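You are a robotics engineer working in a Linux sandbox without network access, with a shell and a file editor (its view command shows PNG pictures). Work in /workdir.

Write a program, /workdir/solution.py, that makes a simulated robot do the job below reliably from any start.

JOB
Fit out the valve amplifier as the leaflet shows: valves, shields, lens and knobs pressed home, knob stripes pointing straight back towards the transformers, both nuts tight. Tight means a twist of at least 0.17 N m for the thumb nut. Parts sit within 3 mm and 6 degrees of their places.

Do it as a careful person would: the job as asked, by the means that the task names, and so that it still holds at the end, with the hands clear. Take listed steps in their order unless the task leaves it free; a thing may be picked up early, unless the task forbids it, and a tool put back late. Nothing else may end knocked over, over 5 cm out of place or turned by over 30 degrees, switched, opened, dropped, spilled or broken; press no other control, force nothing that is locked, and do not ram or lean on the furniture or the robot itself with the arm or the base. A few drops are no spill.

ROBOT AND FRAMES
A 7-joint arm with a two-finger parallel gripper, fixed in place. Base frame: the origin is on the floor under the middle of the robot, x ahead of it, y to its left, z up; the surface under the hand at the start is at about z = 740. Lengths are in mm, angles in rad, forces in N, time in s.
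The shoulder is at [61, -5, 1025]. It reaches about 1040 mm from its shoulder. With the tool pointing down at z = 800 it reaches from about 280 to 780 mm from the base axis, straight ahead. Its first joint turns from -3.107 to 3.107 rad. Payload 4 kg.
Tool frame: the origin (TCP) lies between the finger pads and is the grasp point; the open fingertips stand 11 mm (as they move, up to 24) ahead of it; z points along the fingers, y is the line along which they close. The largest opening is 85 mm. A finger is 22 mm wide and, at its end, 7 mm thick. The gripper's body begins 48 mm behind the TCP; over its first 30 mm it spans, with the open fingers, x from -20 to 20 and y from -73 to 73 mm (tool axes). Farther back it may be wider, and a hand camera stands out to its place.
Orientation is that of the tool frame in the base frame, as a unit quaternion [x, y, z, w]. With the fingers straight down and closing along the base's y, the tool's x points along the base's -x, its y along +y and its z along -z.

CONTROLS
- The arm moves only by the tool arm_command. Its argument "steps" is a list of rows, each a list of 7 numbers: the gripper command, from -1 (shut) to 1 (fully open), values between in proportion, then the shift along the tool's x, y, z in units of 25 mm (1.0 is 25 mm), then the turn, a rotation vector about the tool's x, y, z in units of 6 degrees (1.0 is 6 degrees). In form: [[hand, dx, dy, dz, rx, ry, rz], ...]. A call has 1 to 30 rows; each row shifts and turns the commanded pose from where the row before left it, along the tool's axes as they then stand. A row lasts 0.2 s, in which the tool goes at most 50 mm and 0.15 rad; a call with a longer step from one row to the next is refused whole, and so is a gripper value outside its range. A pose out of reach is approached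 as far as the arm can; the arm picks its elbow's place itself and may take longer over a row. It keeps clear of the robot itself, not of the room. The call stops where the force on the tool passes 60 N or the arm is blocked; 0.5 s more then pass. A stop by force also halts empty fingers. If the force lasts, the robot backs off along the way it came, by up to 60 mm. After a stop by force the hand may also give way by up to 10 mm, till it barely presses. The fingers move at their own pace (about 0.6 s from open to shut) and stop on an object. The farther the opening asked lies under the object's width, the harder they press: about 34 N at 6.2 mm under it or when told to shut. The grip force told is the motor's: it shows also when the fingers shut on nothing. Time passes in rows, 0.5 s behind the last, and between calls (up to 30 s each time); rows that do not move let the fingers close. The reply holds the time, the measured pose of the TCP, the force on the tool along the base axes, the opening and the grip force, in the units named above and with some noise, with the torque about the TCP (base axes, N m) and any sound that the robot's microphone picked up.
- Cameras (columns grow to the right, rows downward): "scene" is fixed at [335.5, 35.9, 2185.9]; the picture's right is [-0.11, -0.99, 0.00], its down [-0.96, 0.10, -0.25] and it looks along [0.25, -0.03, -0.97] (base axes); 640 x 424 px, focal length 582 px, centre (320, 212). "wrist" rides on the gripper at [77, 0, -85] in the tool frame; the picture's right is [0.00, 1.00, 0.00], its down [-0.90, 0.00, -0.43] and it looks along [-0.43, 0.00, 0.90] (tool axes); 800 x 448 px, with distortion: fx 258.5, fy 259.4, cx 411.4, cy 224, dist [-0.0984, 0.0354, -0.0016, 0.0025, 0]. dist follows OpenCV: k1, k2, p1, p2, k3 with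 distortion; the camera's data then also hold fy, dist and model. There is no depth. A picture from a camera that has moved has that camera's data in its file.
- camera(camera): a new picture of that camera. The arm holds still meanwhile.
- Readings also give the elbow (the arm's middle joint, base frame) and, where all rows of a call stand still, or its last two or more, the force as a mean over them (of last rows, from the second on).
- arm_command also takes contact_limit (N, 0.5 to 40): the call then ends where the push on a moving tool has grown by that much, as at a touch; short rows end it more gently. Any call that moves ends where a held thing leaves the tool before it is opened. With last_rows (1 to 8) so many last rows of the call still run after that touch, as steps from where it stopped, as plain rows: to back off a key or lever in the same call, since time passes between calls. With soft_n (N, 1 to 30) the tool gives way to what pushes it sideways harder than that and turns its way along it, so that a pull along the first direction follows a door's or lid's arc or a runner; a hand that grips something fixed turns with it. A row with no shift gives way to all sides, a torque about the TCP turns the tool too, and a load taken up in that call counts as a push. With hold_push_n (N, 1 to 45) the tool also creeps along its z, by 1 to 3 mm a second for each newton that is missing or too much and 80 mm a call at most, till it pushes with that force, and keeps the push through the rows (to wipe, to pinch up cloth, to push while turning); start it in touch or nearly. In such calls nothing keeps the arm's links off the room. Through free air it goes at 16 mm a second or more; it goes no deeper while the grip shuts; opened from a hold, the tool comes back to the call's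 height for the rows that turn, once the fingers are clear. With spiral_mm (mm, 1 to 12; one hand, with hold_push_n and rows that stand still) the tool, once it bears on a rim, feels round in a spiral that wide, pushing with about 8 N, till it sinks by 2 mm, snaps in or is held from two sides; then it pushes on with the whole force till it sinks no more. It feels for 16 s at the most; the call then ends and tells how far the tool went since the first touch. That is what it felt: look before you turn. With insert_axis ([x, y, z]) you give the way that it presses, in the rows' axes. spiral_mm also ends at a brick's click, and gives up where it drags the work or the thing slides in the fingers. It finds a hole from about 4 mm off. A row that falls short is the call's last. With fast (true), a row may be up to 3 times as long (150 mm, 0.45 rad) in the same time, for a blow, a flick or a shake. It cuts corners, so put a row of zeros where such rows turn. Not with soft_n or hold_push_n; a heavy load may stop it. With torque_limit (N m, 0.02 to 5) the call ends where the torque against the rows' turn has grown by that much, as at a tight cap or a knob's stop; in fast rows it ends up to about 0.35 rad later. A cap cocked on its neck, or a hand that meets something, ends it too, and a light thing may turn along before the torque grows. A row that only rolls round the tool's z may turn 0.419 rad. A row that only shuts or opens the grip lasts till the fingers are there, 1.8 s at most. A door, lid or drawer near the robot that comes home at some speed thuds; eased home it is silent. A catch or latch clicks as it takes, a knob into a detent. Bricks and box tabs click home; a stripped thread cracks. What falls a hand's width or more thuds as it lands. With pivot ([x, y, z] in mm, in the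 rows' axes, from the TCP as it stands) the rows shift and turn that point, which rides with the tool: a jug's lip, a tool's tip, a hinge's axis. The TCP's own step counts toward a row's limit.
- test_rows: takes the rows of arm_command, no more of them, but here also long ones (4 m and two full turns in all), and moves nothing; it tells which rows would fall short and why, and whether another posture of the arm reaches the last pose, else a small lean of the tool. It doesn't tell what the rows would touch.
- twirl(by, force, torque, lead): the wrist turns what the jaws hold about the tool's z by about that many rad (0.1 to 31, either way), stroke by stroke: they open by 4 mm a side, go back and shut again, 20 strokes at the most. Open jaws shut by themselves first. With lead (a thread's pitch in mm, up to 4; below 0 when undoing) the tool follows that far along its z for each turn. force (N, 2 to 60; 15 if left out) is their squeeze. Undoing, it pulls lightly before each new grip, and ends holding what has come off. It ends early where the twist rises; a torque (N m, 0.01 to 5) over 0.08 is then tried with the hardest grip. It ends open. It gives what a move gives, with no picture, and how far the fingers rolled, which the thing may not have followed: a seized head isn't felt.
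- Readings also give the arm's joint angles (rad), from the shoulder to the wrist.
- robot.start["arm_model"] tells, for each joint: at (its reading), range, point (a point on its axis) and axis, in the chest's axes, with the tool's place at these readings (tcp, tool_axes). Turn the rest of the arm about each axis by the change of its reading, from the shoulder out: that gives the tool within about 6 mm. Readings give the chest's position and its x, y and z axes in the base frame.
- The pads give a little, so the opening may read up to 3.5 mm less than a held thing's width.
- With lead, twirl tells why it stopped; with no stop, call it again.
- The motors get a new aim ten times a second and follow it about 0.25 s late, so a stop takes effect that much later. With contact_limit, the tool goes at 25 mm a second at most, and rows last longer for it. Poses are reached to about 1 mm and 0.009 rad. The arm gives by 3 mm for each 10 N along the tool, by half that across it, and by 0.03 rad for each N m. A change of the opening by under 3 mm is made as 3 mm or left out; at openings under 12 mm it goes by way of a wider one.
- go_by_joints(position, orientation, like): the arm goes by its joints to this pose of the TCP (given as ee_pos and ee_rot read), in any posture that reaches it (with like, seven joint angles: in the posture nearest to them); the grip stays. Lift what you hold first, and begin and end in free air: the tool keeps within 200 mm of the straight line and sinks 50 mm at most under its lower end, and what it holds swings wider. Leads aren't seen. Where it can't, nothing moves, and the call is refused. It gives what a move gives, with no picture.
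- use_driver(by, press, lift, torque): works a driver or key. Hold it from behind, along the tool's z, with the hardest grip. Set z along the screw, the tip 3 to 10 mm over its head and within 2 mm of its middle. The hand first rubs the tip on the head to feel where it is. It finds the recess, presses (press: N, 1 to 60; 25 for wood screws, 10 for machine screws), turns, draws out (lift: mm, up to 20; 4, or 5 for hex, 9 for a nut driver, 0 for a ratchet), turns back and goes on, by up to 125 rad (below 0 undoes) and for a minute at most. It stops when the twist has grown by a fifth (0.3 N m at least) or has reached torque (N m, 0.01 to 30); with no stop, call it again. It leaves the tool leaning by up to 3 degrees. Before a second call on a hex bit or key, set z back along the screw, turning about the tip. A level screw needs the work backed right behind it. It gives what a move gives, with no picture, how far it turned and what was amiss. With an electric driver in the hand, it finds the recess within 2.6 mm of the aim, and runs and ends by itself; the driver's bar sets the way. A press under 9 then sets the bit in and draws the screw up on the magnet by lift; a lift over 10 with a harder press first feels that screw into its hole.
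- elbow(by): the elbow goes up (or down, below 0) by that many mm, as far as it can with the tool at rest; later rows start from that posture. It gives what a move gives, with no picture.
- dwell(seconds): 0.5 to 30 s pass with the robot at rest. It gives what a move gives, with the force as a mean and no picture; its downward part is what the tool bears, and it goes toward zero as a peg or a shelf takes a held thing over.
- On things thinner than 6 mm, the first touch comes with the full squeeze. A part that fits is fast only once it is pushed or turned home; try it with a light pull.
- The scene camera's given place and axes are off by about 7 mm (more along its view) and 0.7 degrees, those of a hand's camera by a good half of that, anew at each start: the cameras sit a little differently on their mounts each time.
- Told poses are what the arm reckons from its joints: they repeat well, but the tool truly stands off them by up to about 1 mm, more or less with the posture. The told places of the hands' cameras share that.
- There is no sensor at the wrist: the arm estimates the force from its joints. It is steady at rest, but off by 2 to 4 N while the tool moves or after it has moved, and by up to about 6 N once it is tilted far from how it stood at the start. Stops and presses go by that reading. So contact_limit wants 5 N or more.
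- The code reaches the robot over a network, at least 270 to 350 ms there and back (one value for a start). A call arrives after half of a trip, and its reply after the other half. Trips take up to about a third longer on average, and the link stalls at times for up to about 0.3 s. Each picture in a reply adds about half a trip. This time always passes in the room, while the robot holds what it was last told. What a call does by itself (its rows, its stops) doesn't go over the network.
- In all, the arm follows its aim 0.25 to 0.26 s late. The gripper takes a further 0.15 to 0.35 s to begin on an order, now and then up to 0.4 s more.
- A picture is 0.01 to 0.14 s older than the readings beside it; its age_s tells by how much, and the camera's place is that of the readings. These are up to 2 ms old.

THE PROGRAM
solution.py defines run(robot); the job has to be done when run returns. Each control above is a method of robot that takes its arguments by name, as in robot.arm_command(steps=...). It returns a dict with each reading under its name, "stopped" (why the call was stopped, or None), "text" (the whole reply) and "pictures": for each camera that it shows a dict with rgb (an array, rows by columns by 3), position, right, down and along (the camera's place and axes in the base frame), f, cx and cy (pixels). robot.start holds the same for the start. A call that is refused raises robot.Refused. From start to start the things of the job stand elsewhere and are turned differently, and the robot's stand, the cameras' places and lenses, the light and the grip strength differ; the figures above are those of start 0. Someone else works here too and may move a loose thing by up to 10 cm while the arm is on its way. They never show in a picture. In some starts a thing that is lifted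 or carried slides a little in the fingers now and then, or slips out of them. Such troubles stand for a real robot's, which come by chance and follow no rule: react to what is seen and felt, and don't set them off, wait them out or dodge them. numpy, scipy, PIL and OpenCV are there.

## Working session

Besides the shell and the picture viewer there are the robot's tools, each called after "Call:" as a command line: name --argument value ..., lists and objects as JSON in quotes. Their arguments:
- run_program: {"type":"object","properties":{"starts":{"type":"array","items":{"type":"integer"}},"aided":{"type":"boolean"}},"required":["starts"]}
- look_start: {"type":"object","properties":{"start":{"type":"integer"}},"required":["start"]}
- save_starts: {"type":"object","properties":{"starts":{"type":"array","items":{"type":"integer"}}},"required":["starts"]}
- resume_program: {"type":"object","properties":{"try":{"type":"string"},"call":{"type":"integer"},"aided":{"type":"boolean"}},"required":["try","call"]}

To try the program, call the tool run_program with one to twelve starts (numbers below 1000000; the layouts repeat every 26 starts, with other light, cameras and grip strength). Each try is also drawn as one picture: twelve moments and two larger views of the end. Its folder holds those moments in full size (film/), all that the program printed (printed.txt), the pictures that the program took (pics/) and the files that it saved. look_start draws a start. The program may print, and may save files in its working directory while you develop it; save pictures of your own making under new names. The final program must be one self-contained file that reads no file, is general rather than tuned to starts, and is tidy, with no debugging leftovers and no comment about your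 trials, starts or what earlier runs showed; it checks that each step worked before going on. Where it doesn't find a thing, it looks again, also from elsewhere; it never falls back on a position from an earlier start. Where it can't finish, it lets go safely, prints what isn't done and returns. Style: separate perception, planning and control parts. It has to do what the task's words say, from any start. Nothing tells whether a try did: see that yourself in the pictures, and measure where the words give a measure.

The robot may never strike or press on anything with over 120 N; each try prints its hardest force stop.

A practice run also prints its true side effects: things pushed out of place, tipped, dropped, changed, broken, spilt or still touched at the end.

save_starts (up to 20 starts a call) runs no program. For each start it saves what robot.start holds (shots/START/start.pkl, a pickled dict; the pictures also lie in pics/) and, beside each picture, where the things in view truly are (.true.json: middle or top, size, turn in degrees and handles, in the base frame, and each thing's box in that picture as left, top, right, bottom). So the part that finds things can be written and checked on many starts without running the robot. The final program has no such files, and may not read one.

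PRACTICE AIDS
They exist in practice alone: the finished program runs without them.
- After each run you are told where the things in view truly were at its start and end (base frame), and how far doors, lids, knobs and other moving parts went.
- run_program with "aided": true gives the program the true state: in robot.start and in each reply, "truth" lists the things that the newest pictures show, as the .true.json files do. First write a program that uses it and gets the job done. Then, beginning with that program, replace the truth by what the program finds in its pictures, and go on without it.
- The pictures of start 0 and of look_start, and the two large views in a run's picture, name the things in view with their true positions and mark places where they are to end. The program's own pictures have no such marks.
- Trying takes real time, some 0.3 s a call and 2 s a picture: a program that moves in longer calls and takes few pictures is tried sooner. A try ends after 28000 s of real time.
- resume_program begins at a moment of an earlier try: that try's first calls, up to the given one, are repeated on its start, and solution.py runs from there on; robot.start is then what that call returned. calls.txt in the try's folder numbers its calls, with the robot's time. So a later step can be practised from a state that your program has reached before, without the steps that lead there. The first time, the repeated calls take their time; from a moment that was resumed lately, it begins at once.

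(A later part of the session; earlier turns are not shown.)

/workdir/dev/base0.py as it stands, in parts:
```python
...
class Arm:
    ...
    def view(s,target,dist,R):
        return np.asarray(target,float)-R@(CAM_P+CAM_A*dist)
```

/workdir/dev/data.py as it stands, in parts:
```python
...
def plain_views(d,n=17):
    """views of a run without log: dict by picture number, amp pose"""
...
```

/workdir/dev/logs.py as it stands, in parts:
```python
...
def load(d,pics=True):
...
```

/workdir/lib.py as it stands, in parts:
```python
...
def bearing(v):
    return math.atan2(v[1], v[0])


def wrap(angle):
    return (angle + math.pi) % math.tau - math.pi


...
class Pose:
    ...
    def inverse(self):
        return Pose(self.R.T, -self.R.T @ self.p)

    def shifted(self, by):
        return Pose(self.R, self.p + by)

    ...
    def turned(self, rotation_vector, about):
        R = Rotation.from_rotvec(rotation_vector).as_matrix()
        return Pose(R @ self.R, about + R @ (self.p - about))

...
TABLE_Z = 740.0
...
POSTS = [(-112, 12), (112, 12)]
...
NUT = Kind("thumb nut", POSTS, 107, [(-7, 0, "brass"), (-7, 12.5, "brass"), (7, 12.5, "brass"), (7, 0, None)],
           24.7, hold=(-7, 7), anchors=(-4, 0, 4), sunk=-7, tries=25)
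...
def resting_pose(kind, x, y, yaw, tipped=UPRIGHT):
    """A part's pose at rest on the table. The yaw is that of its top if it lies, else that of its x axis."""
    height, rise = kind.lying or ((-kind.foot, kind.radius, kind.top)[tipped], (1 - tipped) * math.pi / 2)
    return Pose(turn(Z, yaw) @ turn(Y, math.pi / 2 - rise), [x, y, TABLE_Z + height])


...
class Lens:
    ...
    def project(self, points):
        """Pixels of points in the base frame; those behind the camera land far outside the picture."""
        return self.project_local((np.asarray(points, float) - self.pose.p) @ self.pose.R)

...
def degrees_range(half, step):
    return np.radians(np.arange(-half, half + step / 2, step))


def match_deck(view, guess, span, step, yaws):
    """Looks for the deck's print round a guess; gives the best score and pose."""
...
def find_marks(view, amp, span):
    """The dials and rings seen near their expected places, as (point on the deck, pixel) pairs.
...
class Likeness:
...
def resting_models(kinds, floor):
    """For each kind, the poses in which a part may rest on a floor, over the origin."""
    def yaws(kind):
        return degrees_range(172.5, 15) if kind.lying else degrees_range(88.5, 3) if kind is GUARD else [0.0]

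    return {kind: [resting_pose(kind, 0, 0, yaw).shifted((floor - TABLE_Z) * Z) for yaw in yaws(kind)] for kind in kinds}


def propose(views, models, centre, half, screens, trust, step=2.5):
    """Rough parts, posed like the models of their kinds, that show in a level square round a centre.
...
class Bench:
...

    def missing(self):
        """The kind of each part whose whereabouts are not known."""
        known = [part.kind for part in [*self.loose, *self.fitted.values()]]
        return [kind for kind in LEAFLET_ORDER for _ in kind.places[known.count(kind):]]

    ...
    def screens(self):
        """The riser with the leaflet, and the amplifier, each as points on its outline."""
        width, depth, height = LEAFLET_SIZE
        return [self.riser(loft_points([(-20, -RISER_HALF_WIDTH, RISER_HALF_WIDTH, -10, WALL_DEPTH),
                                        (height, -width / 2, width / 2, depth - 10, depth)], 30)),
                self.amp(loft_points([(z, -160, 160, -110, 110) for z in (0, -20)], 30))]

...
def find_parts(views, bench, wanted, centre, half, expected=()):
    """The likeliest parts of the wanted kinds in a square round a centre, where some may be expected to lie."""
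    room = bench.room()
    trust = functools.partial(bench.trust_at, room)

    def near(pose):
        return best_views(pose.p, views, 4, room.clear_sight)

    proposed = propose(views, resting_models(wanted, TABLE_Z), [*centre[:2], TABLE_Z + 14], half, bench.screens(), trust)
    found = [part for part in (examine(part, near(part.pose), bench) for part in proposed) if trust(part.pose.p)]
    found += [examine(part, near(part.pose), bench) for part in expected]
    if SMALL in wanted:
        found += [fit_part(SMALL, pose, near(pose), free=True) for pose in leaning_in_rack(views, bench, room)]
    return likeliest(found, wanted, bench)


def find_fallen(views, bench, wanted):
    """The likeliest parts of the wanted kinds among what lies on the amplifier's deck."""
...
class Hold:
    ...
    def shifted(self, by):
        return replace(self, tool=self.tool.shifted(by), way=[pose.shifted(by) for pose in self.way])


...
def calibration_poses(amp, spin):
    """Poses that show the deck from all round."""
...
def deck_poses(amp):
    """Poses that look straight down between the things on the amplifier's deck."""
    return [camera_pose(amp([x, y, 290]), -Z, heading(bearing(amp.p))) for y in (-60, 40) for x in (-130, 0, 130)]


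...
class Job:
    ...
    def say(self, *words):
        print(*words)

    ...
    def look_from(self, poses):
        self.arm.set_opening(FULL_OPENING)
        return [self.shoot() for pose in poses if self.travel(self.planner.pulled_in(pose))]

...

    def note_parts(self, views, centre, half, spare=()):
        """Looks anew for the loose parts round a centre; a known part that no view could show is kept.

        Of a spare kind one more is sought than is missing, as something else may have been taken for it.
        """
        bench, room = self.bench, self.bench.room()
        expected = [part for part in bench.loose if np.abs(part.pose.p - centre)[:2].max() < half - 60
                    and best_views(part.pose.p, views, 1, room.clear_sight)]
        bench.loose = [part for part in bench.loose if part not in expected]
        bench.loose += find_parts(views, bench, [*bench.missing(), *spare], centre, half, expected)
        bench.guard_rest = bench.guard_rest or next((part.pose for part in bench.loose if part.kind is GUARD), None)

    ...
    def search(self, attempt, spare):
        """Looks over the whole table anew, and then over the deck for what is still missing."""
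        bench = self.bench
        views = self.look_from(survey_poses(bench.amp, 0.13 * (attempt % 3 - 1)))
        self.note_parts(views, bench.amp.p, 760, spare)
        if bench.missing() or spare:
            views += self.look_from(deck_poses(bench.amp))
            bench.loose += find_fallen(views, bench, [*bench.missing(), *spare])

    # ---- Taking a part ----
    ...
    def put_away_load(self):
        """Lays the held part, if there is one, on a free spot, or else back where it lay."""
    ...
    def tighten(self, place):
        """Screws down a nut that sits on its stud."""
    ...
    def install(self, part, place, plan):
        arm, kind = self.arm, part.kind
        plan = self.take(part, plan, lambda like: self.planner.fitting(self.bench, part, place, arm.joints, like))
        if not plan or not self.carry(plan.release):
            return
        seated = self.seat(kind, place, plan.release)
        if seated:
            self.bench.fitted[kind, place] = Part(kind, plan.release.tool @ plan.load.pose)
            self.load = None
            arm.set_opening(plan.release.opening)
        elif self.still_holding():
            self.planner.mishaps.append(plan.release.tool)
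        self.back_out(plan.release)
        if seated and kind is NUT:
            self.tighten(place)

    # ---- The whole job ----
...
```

```bash
cd /workdir && cat src/c2_plan.py src/c3_planner.py
```

```text
# ---- Room for the hand ----

TRAVEL_Z = 1000.0       # the TCP's height on the way between things
EASY_REACH = 712.0      # from the shoulder to the wrist, with some bend left in the elbow
LIFT = 30.0             # a hold is entered and left in a straight line over at least this far


@functools.cache
def hand_points(opening):
    """Points on the fingertips, and on the rest of the hand."""
    pieces = finger_pieces(opening)
    return (both_sides(np.vstack([loft_points(piece, 3.7) for piece in pieces[:2]])).astype(np.float32),
            np.vstack([both_sides(loft_points(piece, 10)) for piece in pieces[2:]]
                      + [loft_points(piece, 13) for piece in HAND_PIECES + WRIST_PIECES]).astype(np.float32))


@functools.cache
def pad_corners(opening):
    return both_sides(loft_points(finger_pieces(opening)[0]))


def stays_over(room, poses, points, margin, gap):
    """For each pose, whether these points stay a gap over all that is within a margin."""
    R, p = np.array([pose.R for pose in poses], np.float32), np.array([pose.p for pose in poses], np.float32)
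    points = points @ R.reshape(-1, 3, 3).transpose(0, 2, 1) + p.reshape(-1, 1, 3)
    return np.all(points[..., 2] >= room.at(points, margin) + gap, axis=1)


def hand_is_clear(room, poses, opening, roomy=False):
    tips, rest = hand_points(round(opening))
    clear = stays_over(room, poses, tips, 5 if roomy else 2, 1.4)
    clear[clear] = stays_over(room, list(itertools.compress(poses, clear)), rest, *((14, 9) if roomy else (8, 4)))
    return clear


def way_out(tool):
    """The steepest way up along which the pads slide off what they held."""
    return unit(Z - tool.R[2, 1] * tool.R[:, 1])


def between(a, b, share):
    rotation = Rotation.from_matrix(b.R @ a.R.T).as_rotvec()
    return a.turned(rotation * share, a.p).shifted((b.p - a.p) * share)


# ---- Ways to hold a part ----

PAD_SPOTS = [(0, 4.5), (0, 8), (0, 13), (0, 19), (-7, 4.5), (7, 4.5)]      # across a pad, and back from its tip


@dataclass(eq=False)
class Hold:
    """Where the tool takes hold of a part or lets it go."""

    tool: Pose
    cost: float = 0.0
    opening: float = 0.0
    posture: np.ndarray = None
    way: list = None        # the poses that lead from it up to the travelling height

    def shifted(self, by):
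        return replace(self, tool=self.tool.shifted(by), way=[pose.shifted(by) for pose in self.way])


def grip_frames(part):
    """Orientations of the tool whose fingers close across a part."""
    spine = part.spine
    level = unit(np.cross(Z, spine)) if abs(spine[2]) < 0.99 else part.pose.R[:, 1]
    steepest = 84 if part.kind is not GUARD else 14 if part.pose.p[2] > TABLE_Z + GUARD_REST_HEIGHT else 0
    for line in turn(spine, degrees_range(steepest, 7)) @ level:
        down = unit(line * line[2] - Z)
        for side, pitch in itertools.product((1, -1), degrees_range(67.5, 7.5) if abs(line[2]) < 0.6 else ()):
            ahead = math.cos(pitch) * down + math.sin(pitch) * np.cross(line, down)
            yield np.column_stack([np.cross(side * line, ahead), side * line, ahead])


def pressing_cost(part, R, p):
    """The added cost of tool poses for pressing a part home; inf where the fingers are in the way or far off centre."""
    slant = angle_between(R[:, 2], -part.pose.axis)
    lowest = (p - part.pose.p) @ part.pose.axis + (pad_corners(part.kind.width) @ R.T @ part.pose.axis).min()
    off_centre = np.linalg.norm(p + 15 * R[:, 2] - part.pose.p, axis=1)
    return np.where((lowest > part.kind.sunk + 1.5) & (slant < 1.25) & (off_centre < 58), 1.2 * slant ** 2, math.inf)


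def grip_options(part, frames, to_fit):
    """Holds that have a part well between the pads, whatever may stand in their way, the best first."""
    kind, spine, floor, holds = part.kind, part.spine, DECK_Z if part.on_deck else TABLE_Z, []
    middle, anchors = (part.pose(kind.top * Z), [0]) if part.flat else (part.pose.p, kind.anchors)
    stretch = np.arange(kind.hold[0], kind.hold[1] + 0.1)
    tip, body = fingertip(kind.width), part.points(8.0)
    pad = pad_corners(kind.width + 8) + Z * (tip - fingertip(kind.width + 8))
    spots = np.array([(x, 0, tip - depth) for x, depth in PAD_SPOTS])
    for R in frames:
        p = (middle + np.outer(anchors, spine)[:, None] - spots @ R.T).reshape(-1, 3)
        up = way_out(Pose(R, p))
        p += np.outer(np.maximum(floor + 2 - p[:, 2] - (pad @ R[2]).min(), 0) / up[2], up)
        x, _, z = np.moveaxis((middle + np.outer(stretch, spine) - p[:, None]) @ R, -1, 0)
        inside = np.minimum(PAD_WIDTH / 2 - np.abs(x), PAD_LENGTH / 2 - np.abs(z - tip + PAD_LENGTH / 2))
        length, firm = np.count_nonzero(inside > 0, axis=1), inside.max(axis=1)
        lever = np.abs((inside > 0) @ stretch) / np.maximum(length, 1) / (0.8 * np.ptp(stretch) + 10)
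        costs = (25 / np.maximum(length, 1) + 5 / np.maximum(firm, 0.1) + lever + 12 * R[2, 1] ** 2
                 + 0.5 * angle_between(R[:, 2], -Z) ** 2 + 0.8 * angle_between(R @ CAMERA_ON_HAND.axis, -Z) ** 2
                 + (pressing_cost(part, R, p) if to_fit else 0))
        x, _, z = np.moveaxis((body - p[:, None]) @ R, -1, 0)
        good = (length >= 7) & (firm >= 2.5) & (costs < math.inf) & ~np.any((np.abs(x) < 34) & (z < -42), axis=1)
        distinct = {tuple(np.round(p[i] / 3)): i for i in np.argsort(-costs) if good[i]}
        holds += [Hold(Pose(R, p[i]), costs[i]) for i in distinct.values()]
    return sorted(holds, key=lambda hold: hold.cost)


@dataclass
class Transfer:
    """A plan to take a part and to let it go elsewhere."""

    grip: Hold
    release: Hold
    load: Part              # the part in the tool frame

    @property
    def cost(self):
        return self.grip.cost + self.release.cost


@dataclass
class Shove:
    """A plan to move a part over the table with the fingertips, from behind it or pressing on its top."""

    start: Hold
    end: Hold
    on_top: bool


def gaps_round(part, shifts, points):
    """For each shift of a part, how far these points lie from it, seen from above."""
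    spine = part.spine[:2]
    offsets = points[:, :2] - (part.pose.p + shifts)[:, None, :2]
    along = np.clip(offsets @ spine, -part.kind.core, part.kind.core)
    return np.linalg.norm(offsets - along[..., None] * spine, axis=-1) - part.kind.radius


def lowest_spot(R, opening, side):
    """The lowest spot of one finger (side 1 or -1) or of both (side 0), from the TCP of a tool turned like this."""
    points = hand_points(round(opening))[0]
    points = points[points[:, 1] * side >= 0] @ R.T
    return points[points[:, 2] < points[:, 2].min() + 0.5].mean(axis=0)


def straddles(tool, opening, part):
    """True if the open fingers stand on either side of a part, and low enough to catch it."""
    x, y, _ = tool.inverse()(part.pose.p + np.outer(np.linspace(*part.kind.hold, 50), part.spine)).T
    return (np.any((np.abs(x) < 8) & (np.abs(y) < opening / 2))
            and all((tool.p + lowest_spot(tool.R, opening, side))[2] < part.pose.p[2] + 2 for side in (1, -1)))


def shoving_frames(outward, step, roll_step):
    """Orientations of the tool for shoving, each with a cost for its lean; the steps are in degrees."""
    leans = [(0, 0, roll) for roll in range(0, 360, 15)]
    leans += [(yaw, lean, roll) for lean in (15, 30, 45, 60, 68, 77) for roll in range(0, 360, roll_step)
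              for yaw in [*range(-45, 45, step), *range(45, 315, 15)]]
    for yaw, lean, roll in np.radians(leans):
        yield (turn(Z, outward + yaw) @ turn(Y, math.pi - lean) @ turn(Z, roll),
               lean ** 2 + 0.3 * abs(math.sin(2 * roll)) * lean)


class Planner:
    """Chooses holds and ways for the hand."""

    def __init__(self, kin):
        self.kin = kin
        self.mishaps = []       # poses of the tool at which a hold went wrong

    def pulled_in(self, pose):
        """A pose moved towards the robot as far as is needed for easy reach."""
        wrist = pose.p - self.kin.hand * pose.axis - self.kin.shoulder
        excess = np.linalg.norm(wrist[:2]) - math.sqrt(EASY_REACH ** 2 - wrist[2] ** 2)
        return pose.shifted(-unit(wrist * [1, 1, 0]) * max(excess, 0))

    def ill_fame(self, tool):
        """The added cost of a hold that is much like some that went wrong."""
        return 1.5 * sum(np.linalg.norm(tool.p - pose.p) < 25 and np.trace(tool.R.T @ pose.R) > 2.9
                         for pose in self.mishaps)

    def trouble_at(self, point):
        """A measure of how hard it is to work at a point: by what went wrong there, and by its distance."""
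        return (sum(np.linalg.norm(point - pose.p) < 70 for pose in self.mishaps) // 3
                + np.linalg.norm(point - self.kin.shoulder) / 1000)

    def in_reach(self, holds, rise):
        """The holds from which the tool can rise so far, with a cost for working near the end of the reach."""
        p, z = (np.reshape(v, (-1, 3)) for v in ([h.tool.p for h in holds], [h.tool.axis for h in holds]))
        stretch = np.array([self.kin.stretch(p + up * Z, z) for up in (0, rise)])
        return [replace(hold, cost=hold.cost + max(most - 700, 0) / 25 + self.ill_fame(hold.tool))
                for hold, least, most in zip(holds, stretch.min(axis=0), stretch.max(axis=0))
                if least > 300 and most < self.kin.reach - 1]

    def forearm_is_clear(self, room, postures):
        joints = self.kin.forward(postures)[2]
        points = joints[:, 5, None] + np.linspace(0, 1, 8)[:, None] * (joints[:, 3] - joints[:, 5])[:, None]
        return bool(np.all(points[..., 2] - 55 > room.at(points, 40)))

    def usable(self, holds, width, room, near, spares=(14, 10, 6)):
        """The holds that have room for the hand, with their openings, postures and full costs, roughly best first."""
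        for batch in itertools.batched(sorted(holds, key=lambda hold: hold.cost), 150):
            found = []
            batch = list(itertools.compress(batch, hand_is_clear(room, [hold.tool for hold in batch], width)))
            for spare, roomy, cost in zip(spares, (True, False, False), (0, 0.6, 1.5)):
                clear = np.all([hand_is_clear(room, [hold.tool.shifted(way_out(hold.tool) * back) for hold in batch],
                                              width + spare, roomy) for back in (0, 12)], axis=0)
                for hold in itertools.compress(batch, clear):
                    posture, effort = self.kin.posture(hold.tool, near)
                    if posture is not None:
                        found.append(Hold(hold.tool, hold.cost + cost + effort, width + spare, posture))
                batch = list(itertools.compress(batch, ~clear))
            yield from sorted(found, key=lambda hold: hold.cost)

    def add_way(self, hold, room, rise, load=None):
        """Finds the way from a hold up to the travelling height; False if something is in it."""
        low = hold.tool.shifted(way_out(hold.tool) * rise)
        highest = [up for up in np.arange(0, TRAVEL_Z - low.p[2], 10)
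                   if up == 0 or self.kin.stretch(low.p + up * Z, low.axis) < EASY_REACH + 10][-1]
        straight = self.pulled_in(low.shifted((TRAVEL_Z - low.p[2]) * Z))
        backed = [self.pulled_in(straight.shifted(-back * unit(low.axis * [1, 1, 0]))) for back in (60, 120)]
        knees = [low.shifted(up * Z) for up in (highest, min(highest, 60), 0)]
        for knee, top in itertools.product(knees, [straight] + backed):
            poses = [between(a, b, share) for a, b in ((low, knee), (knee, top)) for share in np.linspace(0, 1, 14)]
            if (hand_is_clear(room, poses, hold.opening).all() and hand_is_clear(room, [top], FULL_OPENING, True)[0]
                    and (not load or stays_over(room, poses[15:], load.points(4.0), 2, 1).all())
                    and self.kin.posture(top)[0] is not None):
                hold.way = [low, knee, top]
                return self.forearm_is_clear(room, hold.posture)
        return False

    def grips(self, part, room, near, like, to_fit=False, slant=math.inf):
        """Usable holds of a part, roughly from the best on.

        They come from the side of its top, within a slant; if like is a pose, they are turned much like it.
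        """
        frames = [R for R in grip_frames(part)
                  if angle_between(R[:, 2], -part.pose.axis) < slant and (not like or np.trace(R.T @ like.R) > 2.94)]
        return self.usable(self.in_reach(grip_options(part, frames, to_fit), LIFT), part.kind.width, room, near)

    def releases(self, load, targets, room, rise, near):
        """Usable holds that have a load at one of the targets, which are (pose, cost) pairs; the best first."""
        holds = [Hold(target @ load.pose.inverse(), cost) for target, cost in targets]
        return list(self.usable(self.in_reach(holds, rise), load.kind.width, room, near))

    def transfer(self, grips, targets, room, rise, breadth):
        """The cheapest transfer by one of the (hold, part) pairs to a pose that targets gives for its load, or None."""
        plans = []
        for count, (grip, part) in enumerate(grips):
            best = min((plan.cost for plan in plans), default=math.inf)
            if count > 40 * breadth or len(plans) > 3 * breadth or (count > 10 and grip.cost > best):
                break
            load = Part(part.kind, grip.tool.inverse() @ part.pose)
            releases = self.releases(load, targets(load), room, rise, grip.posture)
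            if releases and self.add_way(grip, room, LIFT, load):
                plans += [Transfer(grip, release, load) for release in releases[:3]]
        plans.sort(key=lambda plan: plan.cost)
        return next((plan for plan in plans if self.add_way(plan.release, room, rise, plan.load)), None)

    def fitting(self, bench, part, place, near, like=None):
        """A transfer of a part straight to its place, or None."""
        room = bench.room(without=[part, bench.fitted.get((SMALL, place))])
        seats = [(bench.seat(part.kind, place, yaw), 0.0) for yaw in part.kind.yaws]
        grips = ((grip, part) for grip in self.grips(part, room, near, like, to_fit=True))
        return self.transfer(grips, lambda _: seats, room, part.kind.rise, 40)

    def screwing(self, bench, place, near):
        """The most upright hold from which the wrist can screw a nut down its stud, or None."""
        room, nut = bench.room(without=[bench.fitted.get((NUT, place))]), bench.seat(NUT, place).p
        outward = heading(bearing(nut - self.kin.shoulder))
        for lean in np.radians(np.arange(0, 20, 1.0)):
            z = outward * math.sin(lean) - Z * math.cos(lean)
            tip = nut + z * (NUT.top - 2 - 23 * math.sin(lean))
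            frames = axes_from(z, outward) @ turn(Z, degrees_range(150, 30))
            holds = [Hold(Pose(R, tip - z * fingertip(NUT.width))) for R in frames]
            for hold in self.usable(self.in_reach(holds, 6), NUT.width, room, near, spares=(14, 14)):
                if self.add_way(hold, room, 16):
                    return hold
        return None

    def free_spots(self, bench, room, count):
        """Spots in easy reach with the most bare table round them."""
        points = room.grid(TABLE_Z, 10.0)
        bare = (room.at(points, 8) < TABLE_Z + 1) & bench.on_table(points, 10)
        space = cv2.distanceTransform(bare.astype(np.uint8), cv2.DIST_L2, 5) * 10
        distance = np.linalg.norm((points - self.kin.shoulder)[..., :2], axis=-1)
        merit = (np.minimum(space, 110) - 0.3 * np.abs(distance - 480)
                 - 0.02 * np.linalg.norm(points - bench.amp.p, axis=-1))
        for _ in range(count):
            spot = points.reshape(-1, 3)[merit.argmax()]
            merit[np.linalg.norm(points - spot, axis=-1) < 120] = -np.inf
            yield spot

    def laying_down(self, bench, load, spots, room, slope=0.0, tipped=UPRIGHT):
        """Poses in which a load may be let go at these spots, with the fingers just clear of the table.

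        Each comes with a cost for how far the load then sinks. A valve or shield has its top towards the robot,
        raised by a slope; a part on its side lies crosswise, so that it can be taken from either end.
        """
        kind, lies, targets = load.kind, load.kind.lying or tipped == ON_SIDE, []
        body, pads = surface(kind, 2.0)[0], load.pose.inverse()(pad_corners(kind.width))
        spin = Pose(turn(Y, -slope) @ turn(Z, -bearing(load.pose.R[2])) if lies else np.eye(3), np.zeros(3))
        offsets = np.radians([-90, -70, 70, 90]) if tipped == ON_SIDE else degrees_range(90 if lies else 165, 30)
        for spot, offset in itertools.product(spots, offsets):
            pose = resting_pose(kind, *spot[:2], bearing(self.kin.shoulder - spot) + offset, tipped) @ spin
            lowest = pose(body)[:, 2].min()
            gap = np.clip(lowest - pose(pads)[:, 2].min() + 2.5, 1, 13)
            if room.at(pose(body), 8).max() < TABLE_Z + 1 and bench.on_table(pose(body), 20).all():
                targets.append((pose.shifted(Z * (TABLE_Z + gap - lowest)), 0.3 * (gap - 1)))
        return targets

    def putting_down(self, bench, load, near):
        """Holds that lay a load on a free spot, as flat as the grip allows."""
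        room = bench.room()
        spots = list(self.free_spots(bench, room, 4))
        for slope in np.radians([0, 15, 30, 45, 60]):
            releases = self.releases(load, self.laying_down(bench, load, spots, room, slope), room, LIFT, near)
            yield from itertools.islice((hold for hold in releases if self.add_way(hold, room, LIFT, load)), 3)

    def gathering_grips(self, part, room, full_room, near, like):
        """Wide holds, askew to a part or off its middle, that bring it into line as the fingers shut.

        Each comes with the part as it then lies.
        """
        sideways = unit(np.cross(Z, part.spine if part.kind.long else part.pose.p - self.kin.shoulder))
        moves = [(skew, 0) for skew in (12, 24, 36, 45)] * part.kind.long
        moves += itertools.product((0, 12, -12) if part.kind.long else (0,), (10, 20))
        for sign, (skew, offset) in itertools.product((1, -1), moves):
            pose = part.pose.turned(Z * math.radians(sign * skew), part.pose.p).shifted(sign * offset * sideways)
            moved = Part(part.kind, pose)
            points = moved.points(4.0)
            if np.any(room.at(points) > points[:, 2] + 3):
                continue
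            for grip in itertools.islice(self.grips(moved, room, near, like), 100):
                tools = [grip.tool.shifted(way_out(grip.tool) * back) for back in (0, 12)]
                swept = itertools.takewhile(lambda opening: hand_is_clear(room, tools, opening).all(),
                                            np.arange(grip.opening, FULL_OPENING, 5))
                opening = next((wider for opening, wider in itertools.pairwise(swept)
                                if hand_is_clear(full_room, tools, opening).all()), None)
                if opening and straddles(grip.tool, opening, part):
                    yield replace(grip, opening=opening, cost=grip.cost + abs(skew) / 14 + offset / 8), moved

    def fetching(self, bench, part, near, like=None):
        """A transfer of a part to where it is easy to take, or None; if it can, it turns a tipped part back."""
        room = bench.room(without=[part])
        spots = list(self.free_spots(bench, room, 2))

        def plan(grips, tipped=part.tipped):
            return self.transfer(grips, lambda load: self.laying_down(bench, load, spots, room, 0, tipped),
                                 room, LIFT, 10)

        if part.tipped:
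            grips = self.grips(part, room, near, like, slant=part.tipped * math.pi / 2 - 0.5)
            righting = plan(((grip, part) for grip in grips), part.tipped - 1)
            if righting:
                return righting
        plans = [plan((grip, part) for grip in self.grips(part, room, near, like))]
        if not plans[0] or plans[0].grip.cost > 7:
            grips = self.gathering_grips(part, room, bench.room(), near, like)
            plans.append(plan(sorted(grips, key=lambda grip: grip[0].cost)))
        return min(filter(None, plans), key=lambda plan: plan.cost, default=None)

    def useful_shifts(self, bench, part, room):
        """Shifts over the table that leave a part easier to take, as (gain, direction, length, on top)."""
        grid = plane_grid(Pose(np.eye(3), part.pose.p), 300, 300, 4.0).reshape(-1, 3)
        heights = np.where(bench.on_table(grid), room.at(grid) - TABLE_Z, 40)
        points, wanted = grid[heights > 3], 22 + 0.6 * heights[heights > 3].clip(0, 120)
        for offset in degrees_range(180, 15)[1:]:
            direction, lengths = heading(bearing(part.spine) + offset), np.arange(0, 151, 5.0)
            shifts = np.outer(lengths, direction)
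            gaps = gaps_round(part, shifts, points)
            far = np.linalg.norm((part.pose.p + shifts - self.kin.shoulder)[:, :2], axis=1)
            trouble = (np.maximum(wanted - gaps, 0).max(axis=1, initial=0) / 25
                       + np.maximum(30 - gaps.min(axis=1, initial=30), 0) / 25 + np.maximum(far - 650, 0) / 70)
            free = np.logical_and.accumulate(np.all(gaps > np.minimum(gaps[0], 3) - 3, axis=1))
            gains = np.where(free, trouble[0] - trouble - lengths / 300, 0)
            askew = abs(math.sin(2 * offset)) if part.kind.lying else 0
            for on_top, most in ((False, 150), (False, 50), (True, 15)):
                best = gains[lengths <= most].argmax()
                if gains[best] > 0.1 and (part.kind.lying or not on_top):
                    yield gains[best] * (1 - 0.6 * askew) * (0.6 if on_top else 1), direction, lengths[best], on_top

    def holds_on_top(self, part, along, opening):
        """Holds with the shut fingers, or with one of the open ones, on a lying part this far from its middle."""
        top = part.pose(along * Z) + part.kind.width / 2 * Z
        frames = shoving_frames(bearing(top - self.kin.shoulder), 3, 90)
        return self.in_reach([Hold(Pose(R, top - lowest_spot(R, opening, side)), cost)
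                              for R, cost in frames for side in ((1, -1) if opening else (0,))], LIFT)

    def holds_behind(self, part, point, direction, full_room):
        """Holds with the shut fingers low over the table, close behind a point of a part."""
        holds, behind = [], []
        low = TABLE_Z + 0.5 * part.kind.radius if part.kind.lying else max(TABLE_Z + 3, point[2] - 9)
        for R, cost in shoving_frames(bearing(point - self.kin.shoulder), 5, 45):
            height = low - lowest_spot(R, 0, 0)[2]
            nose = R[:, 2] * min((point[2] - height) / R[2, 2], fingertip(0))
            holds.append(Hold(Pose(R, point - nose).at_height(height), cost))
        holds = self.in_reach(holds, 0)
        for back in part.kind.radius + np.arange(10, 70, 4):
            tools = [hold.tool.shifted(-direction * back) for hold in holds]
            clear = hand_is_clear(full_room, tools, 0)
            behind += [Hold(tool.shifted(-2 * direction), hold.cost + back / 50)
                       for hold, tool in itertools.compress(zip(holds, tools), clear)]
            holds = list(itertools.compress(holds, ~clear))
        return self.in_reach(behind, LIFT)

    def guard_swings(self, guard, room):
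        """Pulls off the guard's middle that swing one end towards the robot, as (point, direction, length)."""
        across = unit(np.cross(Z, guard.spine))
        direction = across * np.sign(across @ (self.kin.shoulder - guard.pose.p))
        nearer = guard.spine * np.sign(guard.spine @ (self.kin.shoulder - guard.pose.p))
        pivot = guard.pose.p - GUARD_REST_BLOCKS[1][0] * nearer
        for angle, along in itertools.product(np.radians([40, 28, 16]), (40, 100)):
            swung = Part(GUARD, guard.pose.turned(unit(np.cross(nearer, direction)) * angle, pivot))
            if room.at(swung.points(4.0), 3).max() <= TABLE_Z + GUARD_REST_HEIGHT:
                point = guard.pose.p + along * nearer
                yield point, direction, np.linalg.norm(point - pivot) * math.tan(angle)

    def shoving(self, bench, part, near):
        """A shove that leaves a part on the table easier to take, or None."""
        if part.on_deck:
            return None
        room, full_room = bench.room(without=[part]), bench.room()

        def best(holds, opening, room):
            return list(itertools.islice(self.usable(holds, opening, room, near, (0, 0)), 40))

        @functools.cache
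        def starts_on_top(along):
            return [hold for opening in (0, 40, 80)
                    for hold in best(self.holds_on_top(part, along, opening), opening, room)]

        def pushes(point, direction, length):
            for start in best(self.holds_behind(part, point, direction, full_room), 0, full_room):
                free = stays_over(full_room, [start.tool.shifted(direction * run) for run in range(50)],
                                  hand_points(0)[0], 0, 0)
                if not free.all():
                    yield start, direction * (length + free.argmin()), False

        def drags(direction, length):
            for run, share in itertools.product((2.2 * length, 1.4 * length), (0, -0.2, 0.2, -0.4, 0.4, -0.55, 0.55)):
                along = share * part.kind.top
                if abs(along + run * direction @ part.spine) < 0.82 * part.kind.top:   # at its end it would tip up
                    yield from ((start, direction * run, True) for start in starts_on_top(along))

        ways = [pushes(*swing) for swing in self.guard_swings(part, room)] if part.kind is GUARD else []
        ways += [drags(direction, length) if on_top else pushes(part.pose.p, direction, length) for
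                 _, direction, length, on_top in sorted(self.useful_shifts(bench, part, room), key=lambda way: -way[0])]
        for start, run, on_top in itertools.chain(*ways):
            path = [start.tool.shifted(run * share) for share in np.linspace(0, 1, 12)]
            end = Hold(path[-1], 0.0, start.opening, self.kin.posture(path[-1], start.posture)[0])
            if (end.posture is not None and hand_is_clear(room, path, start.opening).all()
                    and self.add_way(start, full_room, LIFT) and self.add_way(end, room, LIFT)):
                return Shove(start, end, on_top)
        return None

    def poses_along(self, start, goal, count):
        """The tool's poses as the joints turn evenly from one posture to another."""
        p, R, _, _ = self.kin.forward(np.linspace(start, goal, count))
        return list(map(Pose, R, p))

    def swing_is_clear(self, start, goal, room, opening, load):
        """True if the arm keeps well away from everything on its way from one posture to another."""
        poses = self.poses_along(start, goal, 25)[1:-1]
        clouds = [*hand_points(round(opening))] + ([load.points(4.0)] if load else [])
        return (all(stays_over(room, poses, points, 14, 9).all() for points in clouds)
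                and self.forearm_is_clear(room, np.linspace(start, goal, 25)[1:-1]))

    def route(self, start, goal, room, opening, load):
        """Postures to swing through from one posture to another, each swing fairly straight; or None."""
        lean_back, bend = np.eye(7)[1], np.eye(7)[3]
        for back, folded in ((0, 0), (0.15, 0), (0.2, 0.3), (0.35, 0.3), (0.45, 0.6)):
            detour = folded * bend - back * lean_back
            stops = [start, *(np.linspace(start, goal, 7)[[1, 5]] + detour if back else []), goal]
            if all(self.swing_is_clear(a, b, room, opening, load) for a, b in itertools.pairwise(stops)):
                return [q for a, b in itertools.pairwise(stops) for q in self.straight_swings(a, b)]
        return None

    def straight_swings(self, start, goal):
        p = np.array([pose.p for pose in self.poses_along(start, goal, 9)])
        if np.linalg.norm(p - np.linspace(p[0], p[-1], 9), axis=1).max() < 110 and p[:, 2].min() > p[::8, 2].min() - 30:
            return [goal]
        middle = (start + goal) / 2
        return self.straight_swings(start, middle) + self.straight_swings(middle, goal)
```

```bash
cd /workdir && cat dev/ed.py dev/data.py dev/build.sh; cp -r src tmp/src_049pre; ls runs/042_start1000 | head -20; ls runs/042_start1000/pics | wc -l
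```

```text
def sub(p,a,b):
    p='/workdir/src/'+p if not p.startswith(('/','src','dev','tmp')) else p
    s=open(p).read(); assert s.count(a)==1,(p,s.count(a),a); open(p,'w').write(s.replace(a,b))
import sys,pickle,os; sys.path.insert(0,'/workdir')
from dev.logs import *; from dev.mont import *; from lib import *
import lib
np.set_printoptions(suppress=True,precision=2,linewidth=200)
NAMES={'output valve':OUTPUT,'rectifier valve':RECTIFIER,'small valve':SMALL,'valve shield':SHIELD,'valve guard':GUARD,'thumb nut':NUT,'amplifier knob':KNOB,'lamp lens':LENS}
KINDS={k.name:k for k in LEAFLET_ORDER}
def folder(s): return f'/workdir/runs/{"014" if s<12 else "016" if s<19 else "017"}_start{s}'
def scene(s):
    P,T,st=shots(folder(s)); f=f'/workdir/tmp/cal{s}.pkl'
    if not os.path.exists(f):
        V=[View(p_,g,np.zeros(6)) for p_,g in P]; amp,corr=calibrate(V,find_amplifier(V[0])[1]); pickle.dump((amp.R,amp.p,corr),open(f,'wb'))
    R,p,corr=pickle.load(open(f,'rb'))
    V=[View(p_,g,corr) for p_,g in P]; parts=[]
    for t in T:
        if t['name'] in NAMES:
            k=NAMES[t['name']]; y=t['yaw']+{OUTPUT:-90,RECTIFIER:-90,SMALL:-90,KNOB:90}.get(k,0)
            parts.append((k,resting_pose(k,*t['centre'][:2],math.radians(y)),t))
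    return V,Pose(R,p),parts,T,st
def save_bench(s,b,st):
    P=lambda p:None if p is None else (p.R,p.p)
    pickle.dump((P(b.amp),P(b.leaflet),P(b.riser),P(b.rack),b.strangers.heights.astype(np.int16),[(c.kind.name,P(c.pose),c.score) for c in b.loose],{k:v for k,v in st.items() if k!='pictures'}),open(f'/workdir/tmp/bench{s}.pkl','wb'))
def load_bench(s):
    a,l,ri,r,h,parts,st=pickle.load(open(f'/workdir/tmp/bench{s}.pkl','rb'))
    b=Bench(Pose(*a),Pose(*l),Pose(*ri),r and Pose(*r)); b.strangers=HeightMap(b.amp.p,h.astype(np.float32)); b.loose=[Part(KINDS[n],Pose(*p),sc) for n,p,sc in parts]
    b.guard_rest=[c.pose for c in b.loose if c.kind is GUARD][0]
    return b,st
def draw(b,room=None):
    room=room or b.room(); im=cv2.applyColorMap(((room.heights-740)*1.6).clip(0,255).astype(np.uint8),cv2.COLORMAP_TURBO)
    for c in b.loose:
        if c.kind.lying: r,k=room.cells(c.pose([0,0,c.kind.top])); cv2.circle(im,(int(k),int(r)),5,(255,255,255),-1)
    return np.ascontiguousarray(im.transpose(1,0,2)[::-1,::-1][420:1220,130:1470])
def replay(d):
    """log, corrected views by call number, amp pose"""
    L=load(d); gap=85; P={}
    for n,name,a,r in L:
        if isinstance(r,dict):
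            gap=r.get('finger_gap',gap)
            if n and r.get('pictures'): P[n]=(r['pictures']['wrist'],gap,r.get('truth'))
    f=f'{d}/cal.pkl'
    if not os.path.exists(f):
        V=[View(p,g,np.zeros(6)) for p,g,_ in list(P.values())[:17]]; amp,corr=calibrate(V,find_amplifier(V[0])[1]); pickle.dump((amp.R,amp.p,corr),open(f,'wb'))
    R,p,corr=pickle.load(open(f,'rb'))
    class VV(dict):
        def __missing__(s,n): s[n]=View(P[n][0],P[n][1],corr); s[n].truth=P[n][2]; return s[n]
    V=VV(); V.calls=list(P)
    return L,V,Pose(R,p)
def rebuild(d):
    """bench as the run's survey gave it"""
    L=load(d); gap=85; P=[]
    first=int(open(d+'/say.txt').readline().split()[0])
    for n,name,a,r in L:
        if isinstance(r,dict):
            gap=r.get('finger_gap',gap)
            if 0<n<=first and r.get('pictures'): P.append((r['pictures']['wrist'],gap))
    V=[View(p,g,np.zeros(6)) for p,g in P]; amp,corr=calibrate(V,find_amplifier(V[0])[1]); pickle.dump((amp.R,amp.p,corr),open(d+'/cal.pkl','wb'))
    lf=find_leaflet(V,amp); b=Bench(amp,lf,fit_riser(V,lf),find_rack(V,amp,560,178)); b.loose=find_parts(V,b,b.missing(),amp.p,640)
    b.guard_rest=next(p.pose for p in b.loose if p.kind is GUARD); b.strangers=map_strangers(V,b)
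    return b,V,L[0][3]
def overlay(view,room,centre,half=110,z=None,step=.5):
    """a view flattened at height z with the room's outlines"""
    g=plane_grid(Pose(np.eye(3),[*centre[:2],z or centre[2]]),half,half,step)
    im=np.ascontiguousarray(sample(view.rgb,view.lens.project(g))[...,::-1]); h=room.at(g)
    im[cv2.morphologyEx(h,cv2.MORPH_GRADIENT,np.ones((2,2)))>6]=(0,255,0)
    return np.ascontiguousarray(im.transpose(1,0,2)[::-1,::-1])
def survey(s):
    P,R,p,corr,st=pickle.load(open(f'/workdir/tmp/sv_{s}.pkl','rb'))
    return [View(a,g,corr) for a,g in P],Pose(R,p),st
def plain_views(d,n=17):
    """views of a run without log: dict by picture number, amp pose"""
    import json
    F=sorted(x for x in os.listdir(d+'/pics') if x.endswith('wrist.png') and not x.startswith('000'))
    F.sort(key=lambda x:int(x.split('_')[0]))
    def pic(f): return dict(json.load(open(d+'/pics/'+f[:-3]+'json')),rgb=np.ascontiguousarray(cv2.imread(d+'/pics/'+f)[...,::-1]))
    f=f'{d}/cal.pkl'
    if not os.path.exists(f):
        V=[View(pic(x),85,np.zeros(6)) for x in F[:n]]; amp,corr=calibrate(V,find_amplifier(V[0])[1]); pickle.dump((amp.R,amp.p,corr),open(f,'wb'))
    R,p,corr=pickle.load(open(f,'rb'))
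    class VV(dict):
        def __missing__(s,n): s[n]=View(pic('%03d_wrist.png'%n),85,corr); return s[n]
    V=VV(); V.calls=[int(x.split('_')[0]) for x in F]; V.corr=corr
    return V,Pose(R,p)
#!/bin/bash
# build.sh OUT [extra files]
cd /workdir; out=$1; shift; cat src/a*.py src/b*.py src/c*.py src/d*.py $(ls src/e*.py 2>/dev/null) "$@" > $out
cal.pkl
calls.txt
film
film.png
pics
printed.txt
solution.py
744
```

```bash
cd /workdir && export OMP_NUM_THREADS=1 && python - <<'E'
from dev.ed import sub
s=open('src/b1_view.py').read()
s+='''

def follow_amplifier(views, amp):
    """The amplifier's pose, sought round where it stood with the camera's correction known; or None."""
    def moved(v):
        return amp.turned(Z * v[2] / 150, amp.p).shifted([*v[:2], 0])

    def residuals(v):
        return np.concatenate([lens.project(moved(v)(point)) - pixel for lens, point, pixel in marks])

    if views:
        _, amp = max((match_deck(view, amp, 110, 2.5, degrees_range(15, 1.5)) for view in views), key=lambda m: m[0])
    for span in (7.0, 2.5):
        marks = [(view.lens, *mark) for view in views for mark in find_marks(view, amp, span)]
        if len(marks) < 6:
            return None
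        amp = moved(least_squares(residuals, np.zeros(3), loss="soft_l1").x)
    return amp
'''
open('src/b1_view.py','w').write(s)
sub('e_job.py','''            bench.loose += find_fallen(views, bench, [*bench.missing(), *spare])
''','''            for find in (find_fallen, find_on_end):
                bench.loose += find(views, bench, [*bench.missing(), *spare])
''')
E
dev/build.sh lib.py; cat > tmp/f1.py <<'E'
import sys,time; sys.path.insert(0,'/workdir')
from dev.data import *
d='runs/042_start1000'; V,amp=plain_views(d)
print(amp.p, math.degrees(bearing(amp.R[:,0])))
dp=deck_poses(amp); groups=[]; 
for n in V.calls:
    import json
    j=json.load(open(d+'/pics/%03d_wrist.json'%n))
    if np.linalg.norm(np.array(j['position'])-amp([0,-10,290]))<160 and abs(j['position'][2]-amp.p[2]-290)<5 and j['along'][2]<-.999:
        if groups and groups[-1][-1]>=n-2: groups[-1].append(n)
        else: groups.append([n])
groups=[V.calls[1:5]]+[g for g in groups if len(g)>3]
for g in groups[:5]:
    t=time.time(); a=follow_amplifier([V[n] for n in g],amp)
    print(g, a and (a.p-amp.p).round(2), a and round(math.degrees(wrap(bearing(a.R[:,0])-bearing(amp.R[:,0]))),2), round(time.time()-t,1))
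E
python tmp/f1.py
```

```text
[ 469.83 -484.1   792.08] -135.03677347164034
[6, 8, 13, 15] [ 0.   -0.09  0.  ] -0.01 1.2
[275, 277, 279, 281] [ 1.91 -5.24  0.  ] 1.91 1.1
[313, 315, 317, 319] [ 1.93 -5.3   0.  ] 1.9 1.2
[356, 358, 360, 362, 364, 366] [ 2.01 -5.19  0.  ] 1.9 1.8
[398, 400, 402, 404, 406, 408] [ 2.06 -5.35  0.  ] 1.91 1.8
```

```bash
cd /workdir && export OMP_NUM_THREADS=1 && python - <<'E'
from dev.ed import sub
sub('b3_room.py','''    def missing(self):
''','''    def move_amplifier(self, amp):
        """Notes where the amplifier stands if that is clearly elsewhere; what is fitted has gone with it."""
        change, posts = amp @ self.amp.inverse(), self.amp([(*post, 0) for post in POSTS])
        if np.linalg.norm(change(posts) - posts, axis=1).max() > 1.5:
            self.amp = amp
            for part in self.fitted.values():
                part.pose = change @ part.pose

    def missing(self):
''')
sub('e_job.py','''    def note_parts(self, views, centre, half, spare=()):
''','''    def check_amplifier(self):
        """Looks whether the amplifier still stands where it did."""
        amp = follow_amplifier(self.look_from(calibration_poses(self.bench.amp, 0)), self.bench.amp)
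        self.say("  amp", amp and (amp.p - self.bench.amp.p).round(2), amp and round(math.degrees(wrap(bearing(amp.R[:, 0]) - bearing(self.bench.amp.R[:, 0]))), 2))
        if amp:
            self.bench.move_amplifier(amp)

    def note_parts(self, views, centre, half, spare=()):
''')
sub('e_job.py','''        if seated and kind is NUT:
            self.tighten(place)
''','''        if not seated:
            self.put_away_load()
            self.check_amplifier()
        elif kind is NUT:
            self.tighten(place)
''')
sub('e_job.py','''        """Looks over the whole table anew, and then over the deck for what is still missing."""''',
 '''        """Looks over the whole table anew; what is still missing may lie on the deck or stand on its end."""''')
E
cat > dev/ampcheck.py <<'E'


_fill = Job.fill


def _fill_and_check(self, kind, place):
    _fill(self, kind, place)
    if self.to_do.count(kind) == 1:
        self.check_amplifier()


Job.fill = _fill_and_check
E
dev/build.sh lib.py; python dev/clean.py tmp/clean.py && python tmp/unused.py tmp/clean.py; awk 'length>120 {print FILENAME": "FNR": "length}' tmp/clean.py; cat tmp/dry.sh
```

```text
once: ['__matmul__']
tmp/clean.py: 720: 121
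tmp/clean.py: 1202: 121
cd /workdir; dev/build.sh lib.py && export OMP_NUM_THREADS=1 OPENBLAS_NUM_THREADS=1 && (timeout 570 python tmp/p1.py 0 1 2 3 4 5 6 7 8 9 10 11 12 > tmp/o1.txt 2>&1 & timeout 570 python tmp/p1.py 13 14 15 16 17 18 19 20 21 22 23 24 25 > tmp/o2.txt 2>&1; wait; cat tmp/o1.txt tmp/o2.txt)
```

```bash
cd /workdir && export OMP_NUM_THREADS=1 && python - <<'E'
from dev.ed import sub
sub('b2_parts.py','''    return {kind: [resting_pose(kind, 0, 0, yaw).shifted((floor - TABLE_Z) * Z) for yaw in yaws(kind)] for kind in kinds}
''','''    lift = (floor - TABLE_Z) * Z
    return {kind: [resting_pose(kind, 0, 0, yaw).shifted(lift) for yaw in yaws(kind)] for kind in kinds}
''')
sub('b3_room.py','''    proposed = propose(views, resting_models(wanted, TABLE_Z), [*centre[:2], TABLE_Z + 14], half, bench.screens(), trust)
''','''    level = [*centre[:2], TABLE_Z + 14]
    proposed = propose(views, resting_models(wanted, TABLE_Z), level, half, bench.screens(), trust)
''')
E
python dev/clean.py tmp/clean.py && awk 'length>120 {print FILENAME": "FNR": "length}' tmp/clean.py; dev/build.sh lib.py; dev/build.sh solution.py dev/wrap.py dev/ampcheck.py; python -c "import solution"
```

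```text
(no output)
```

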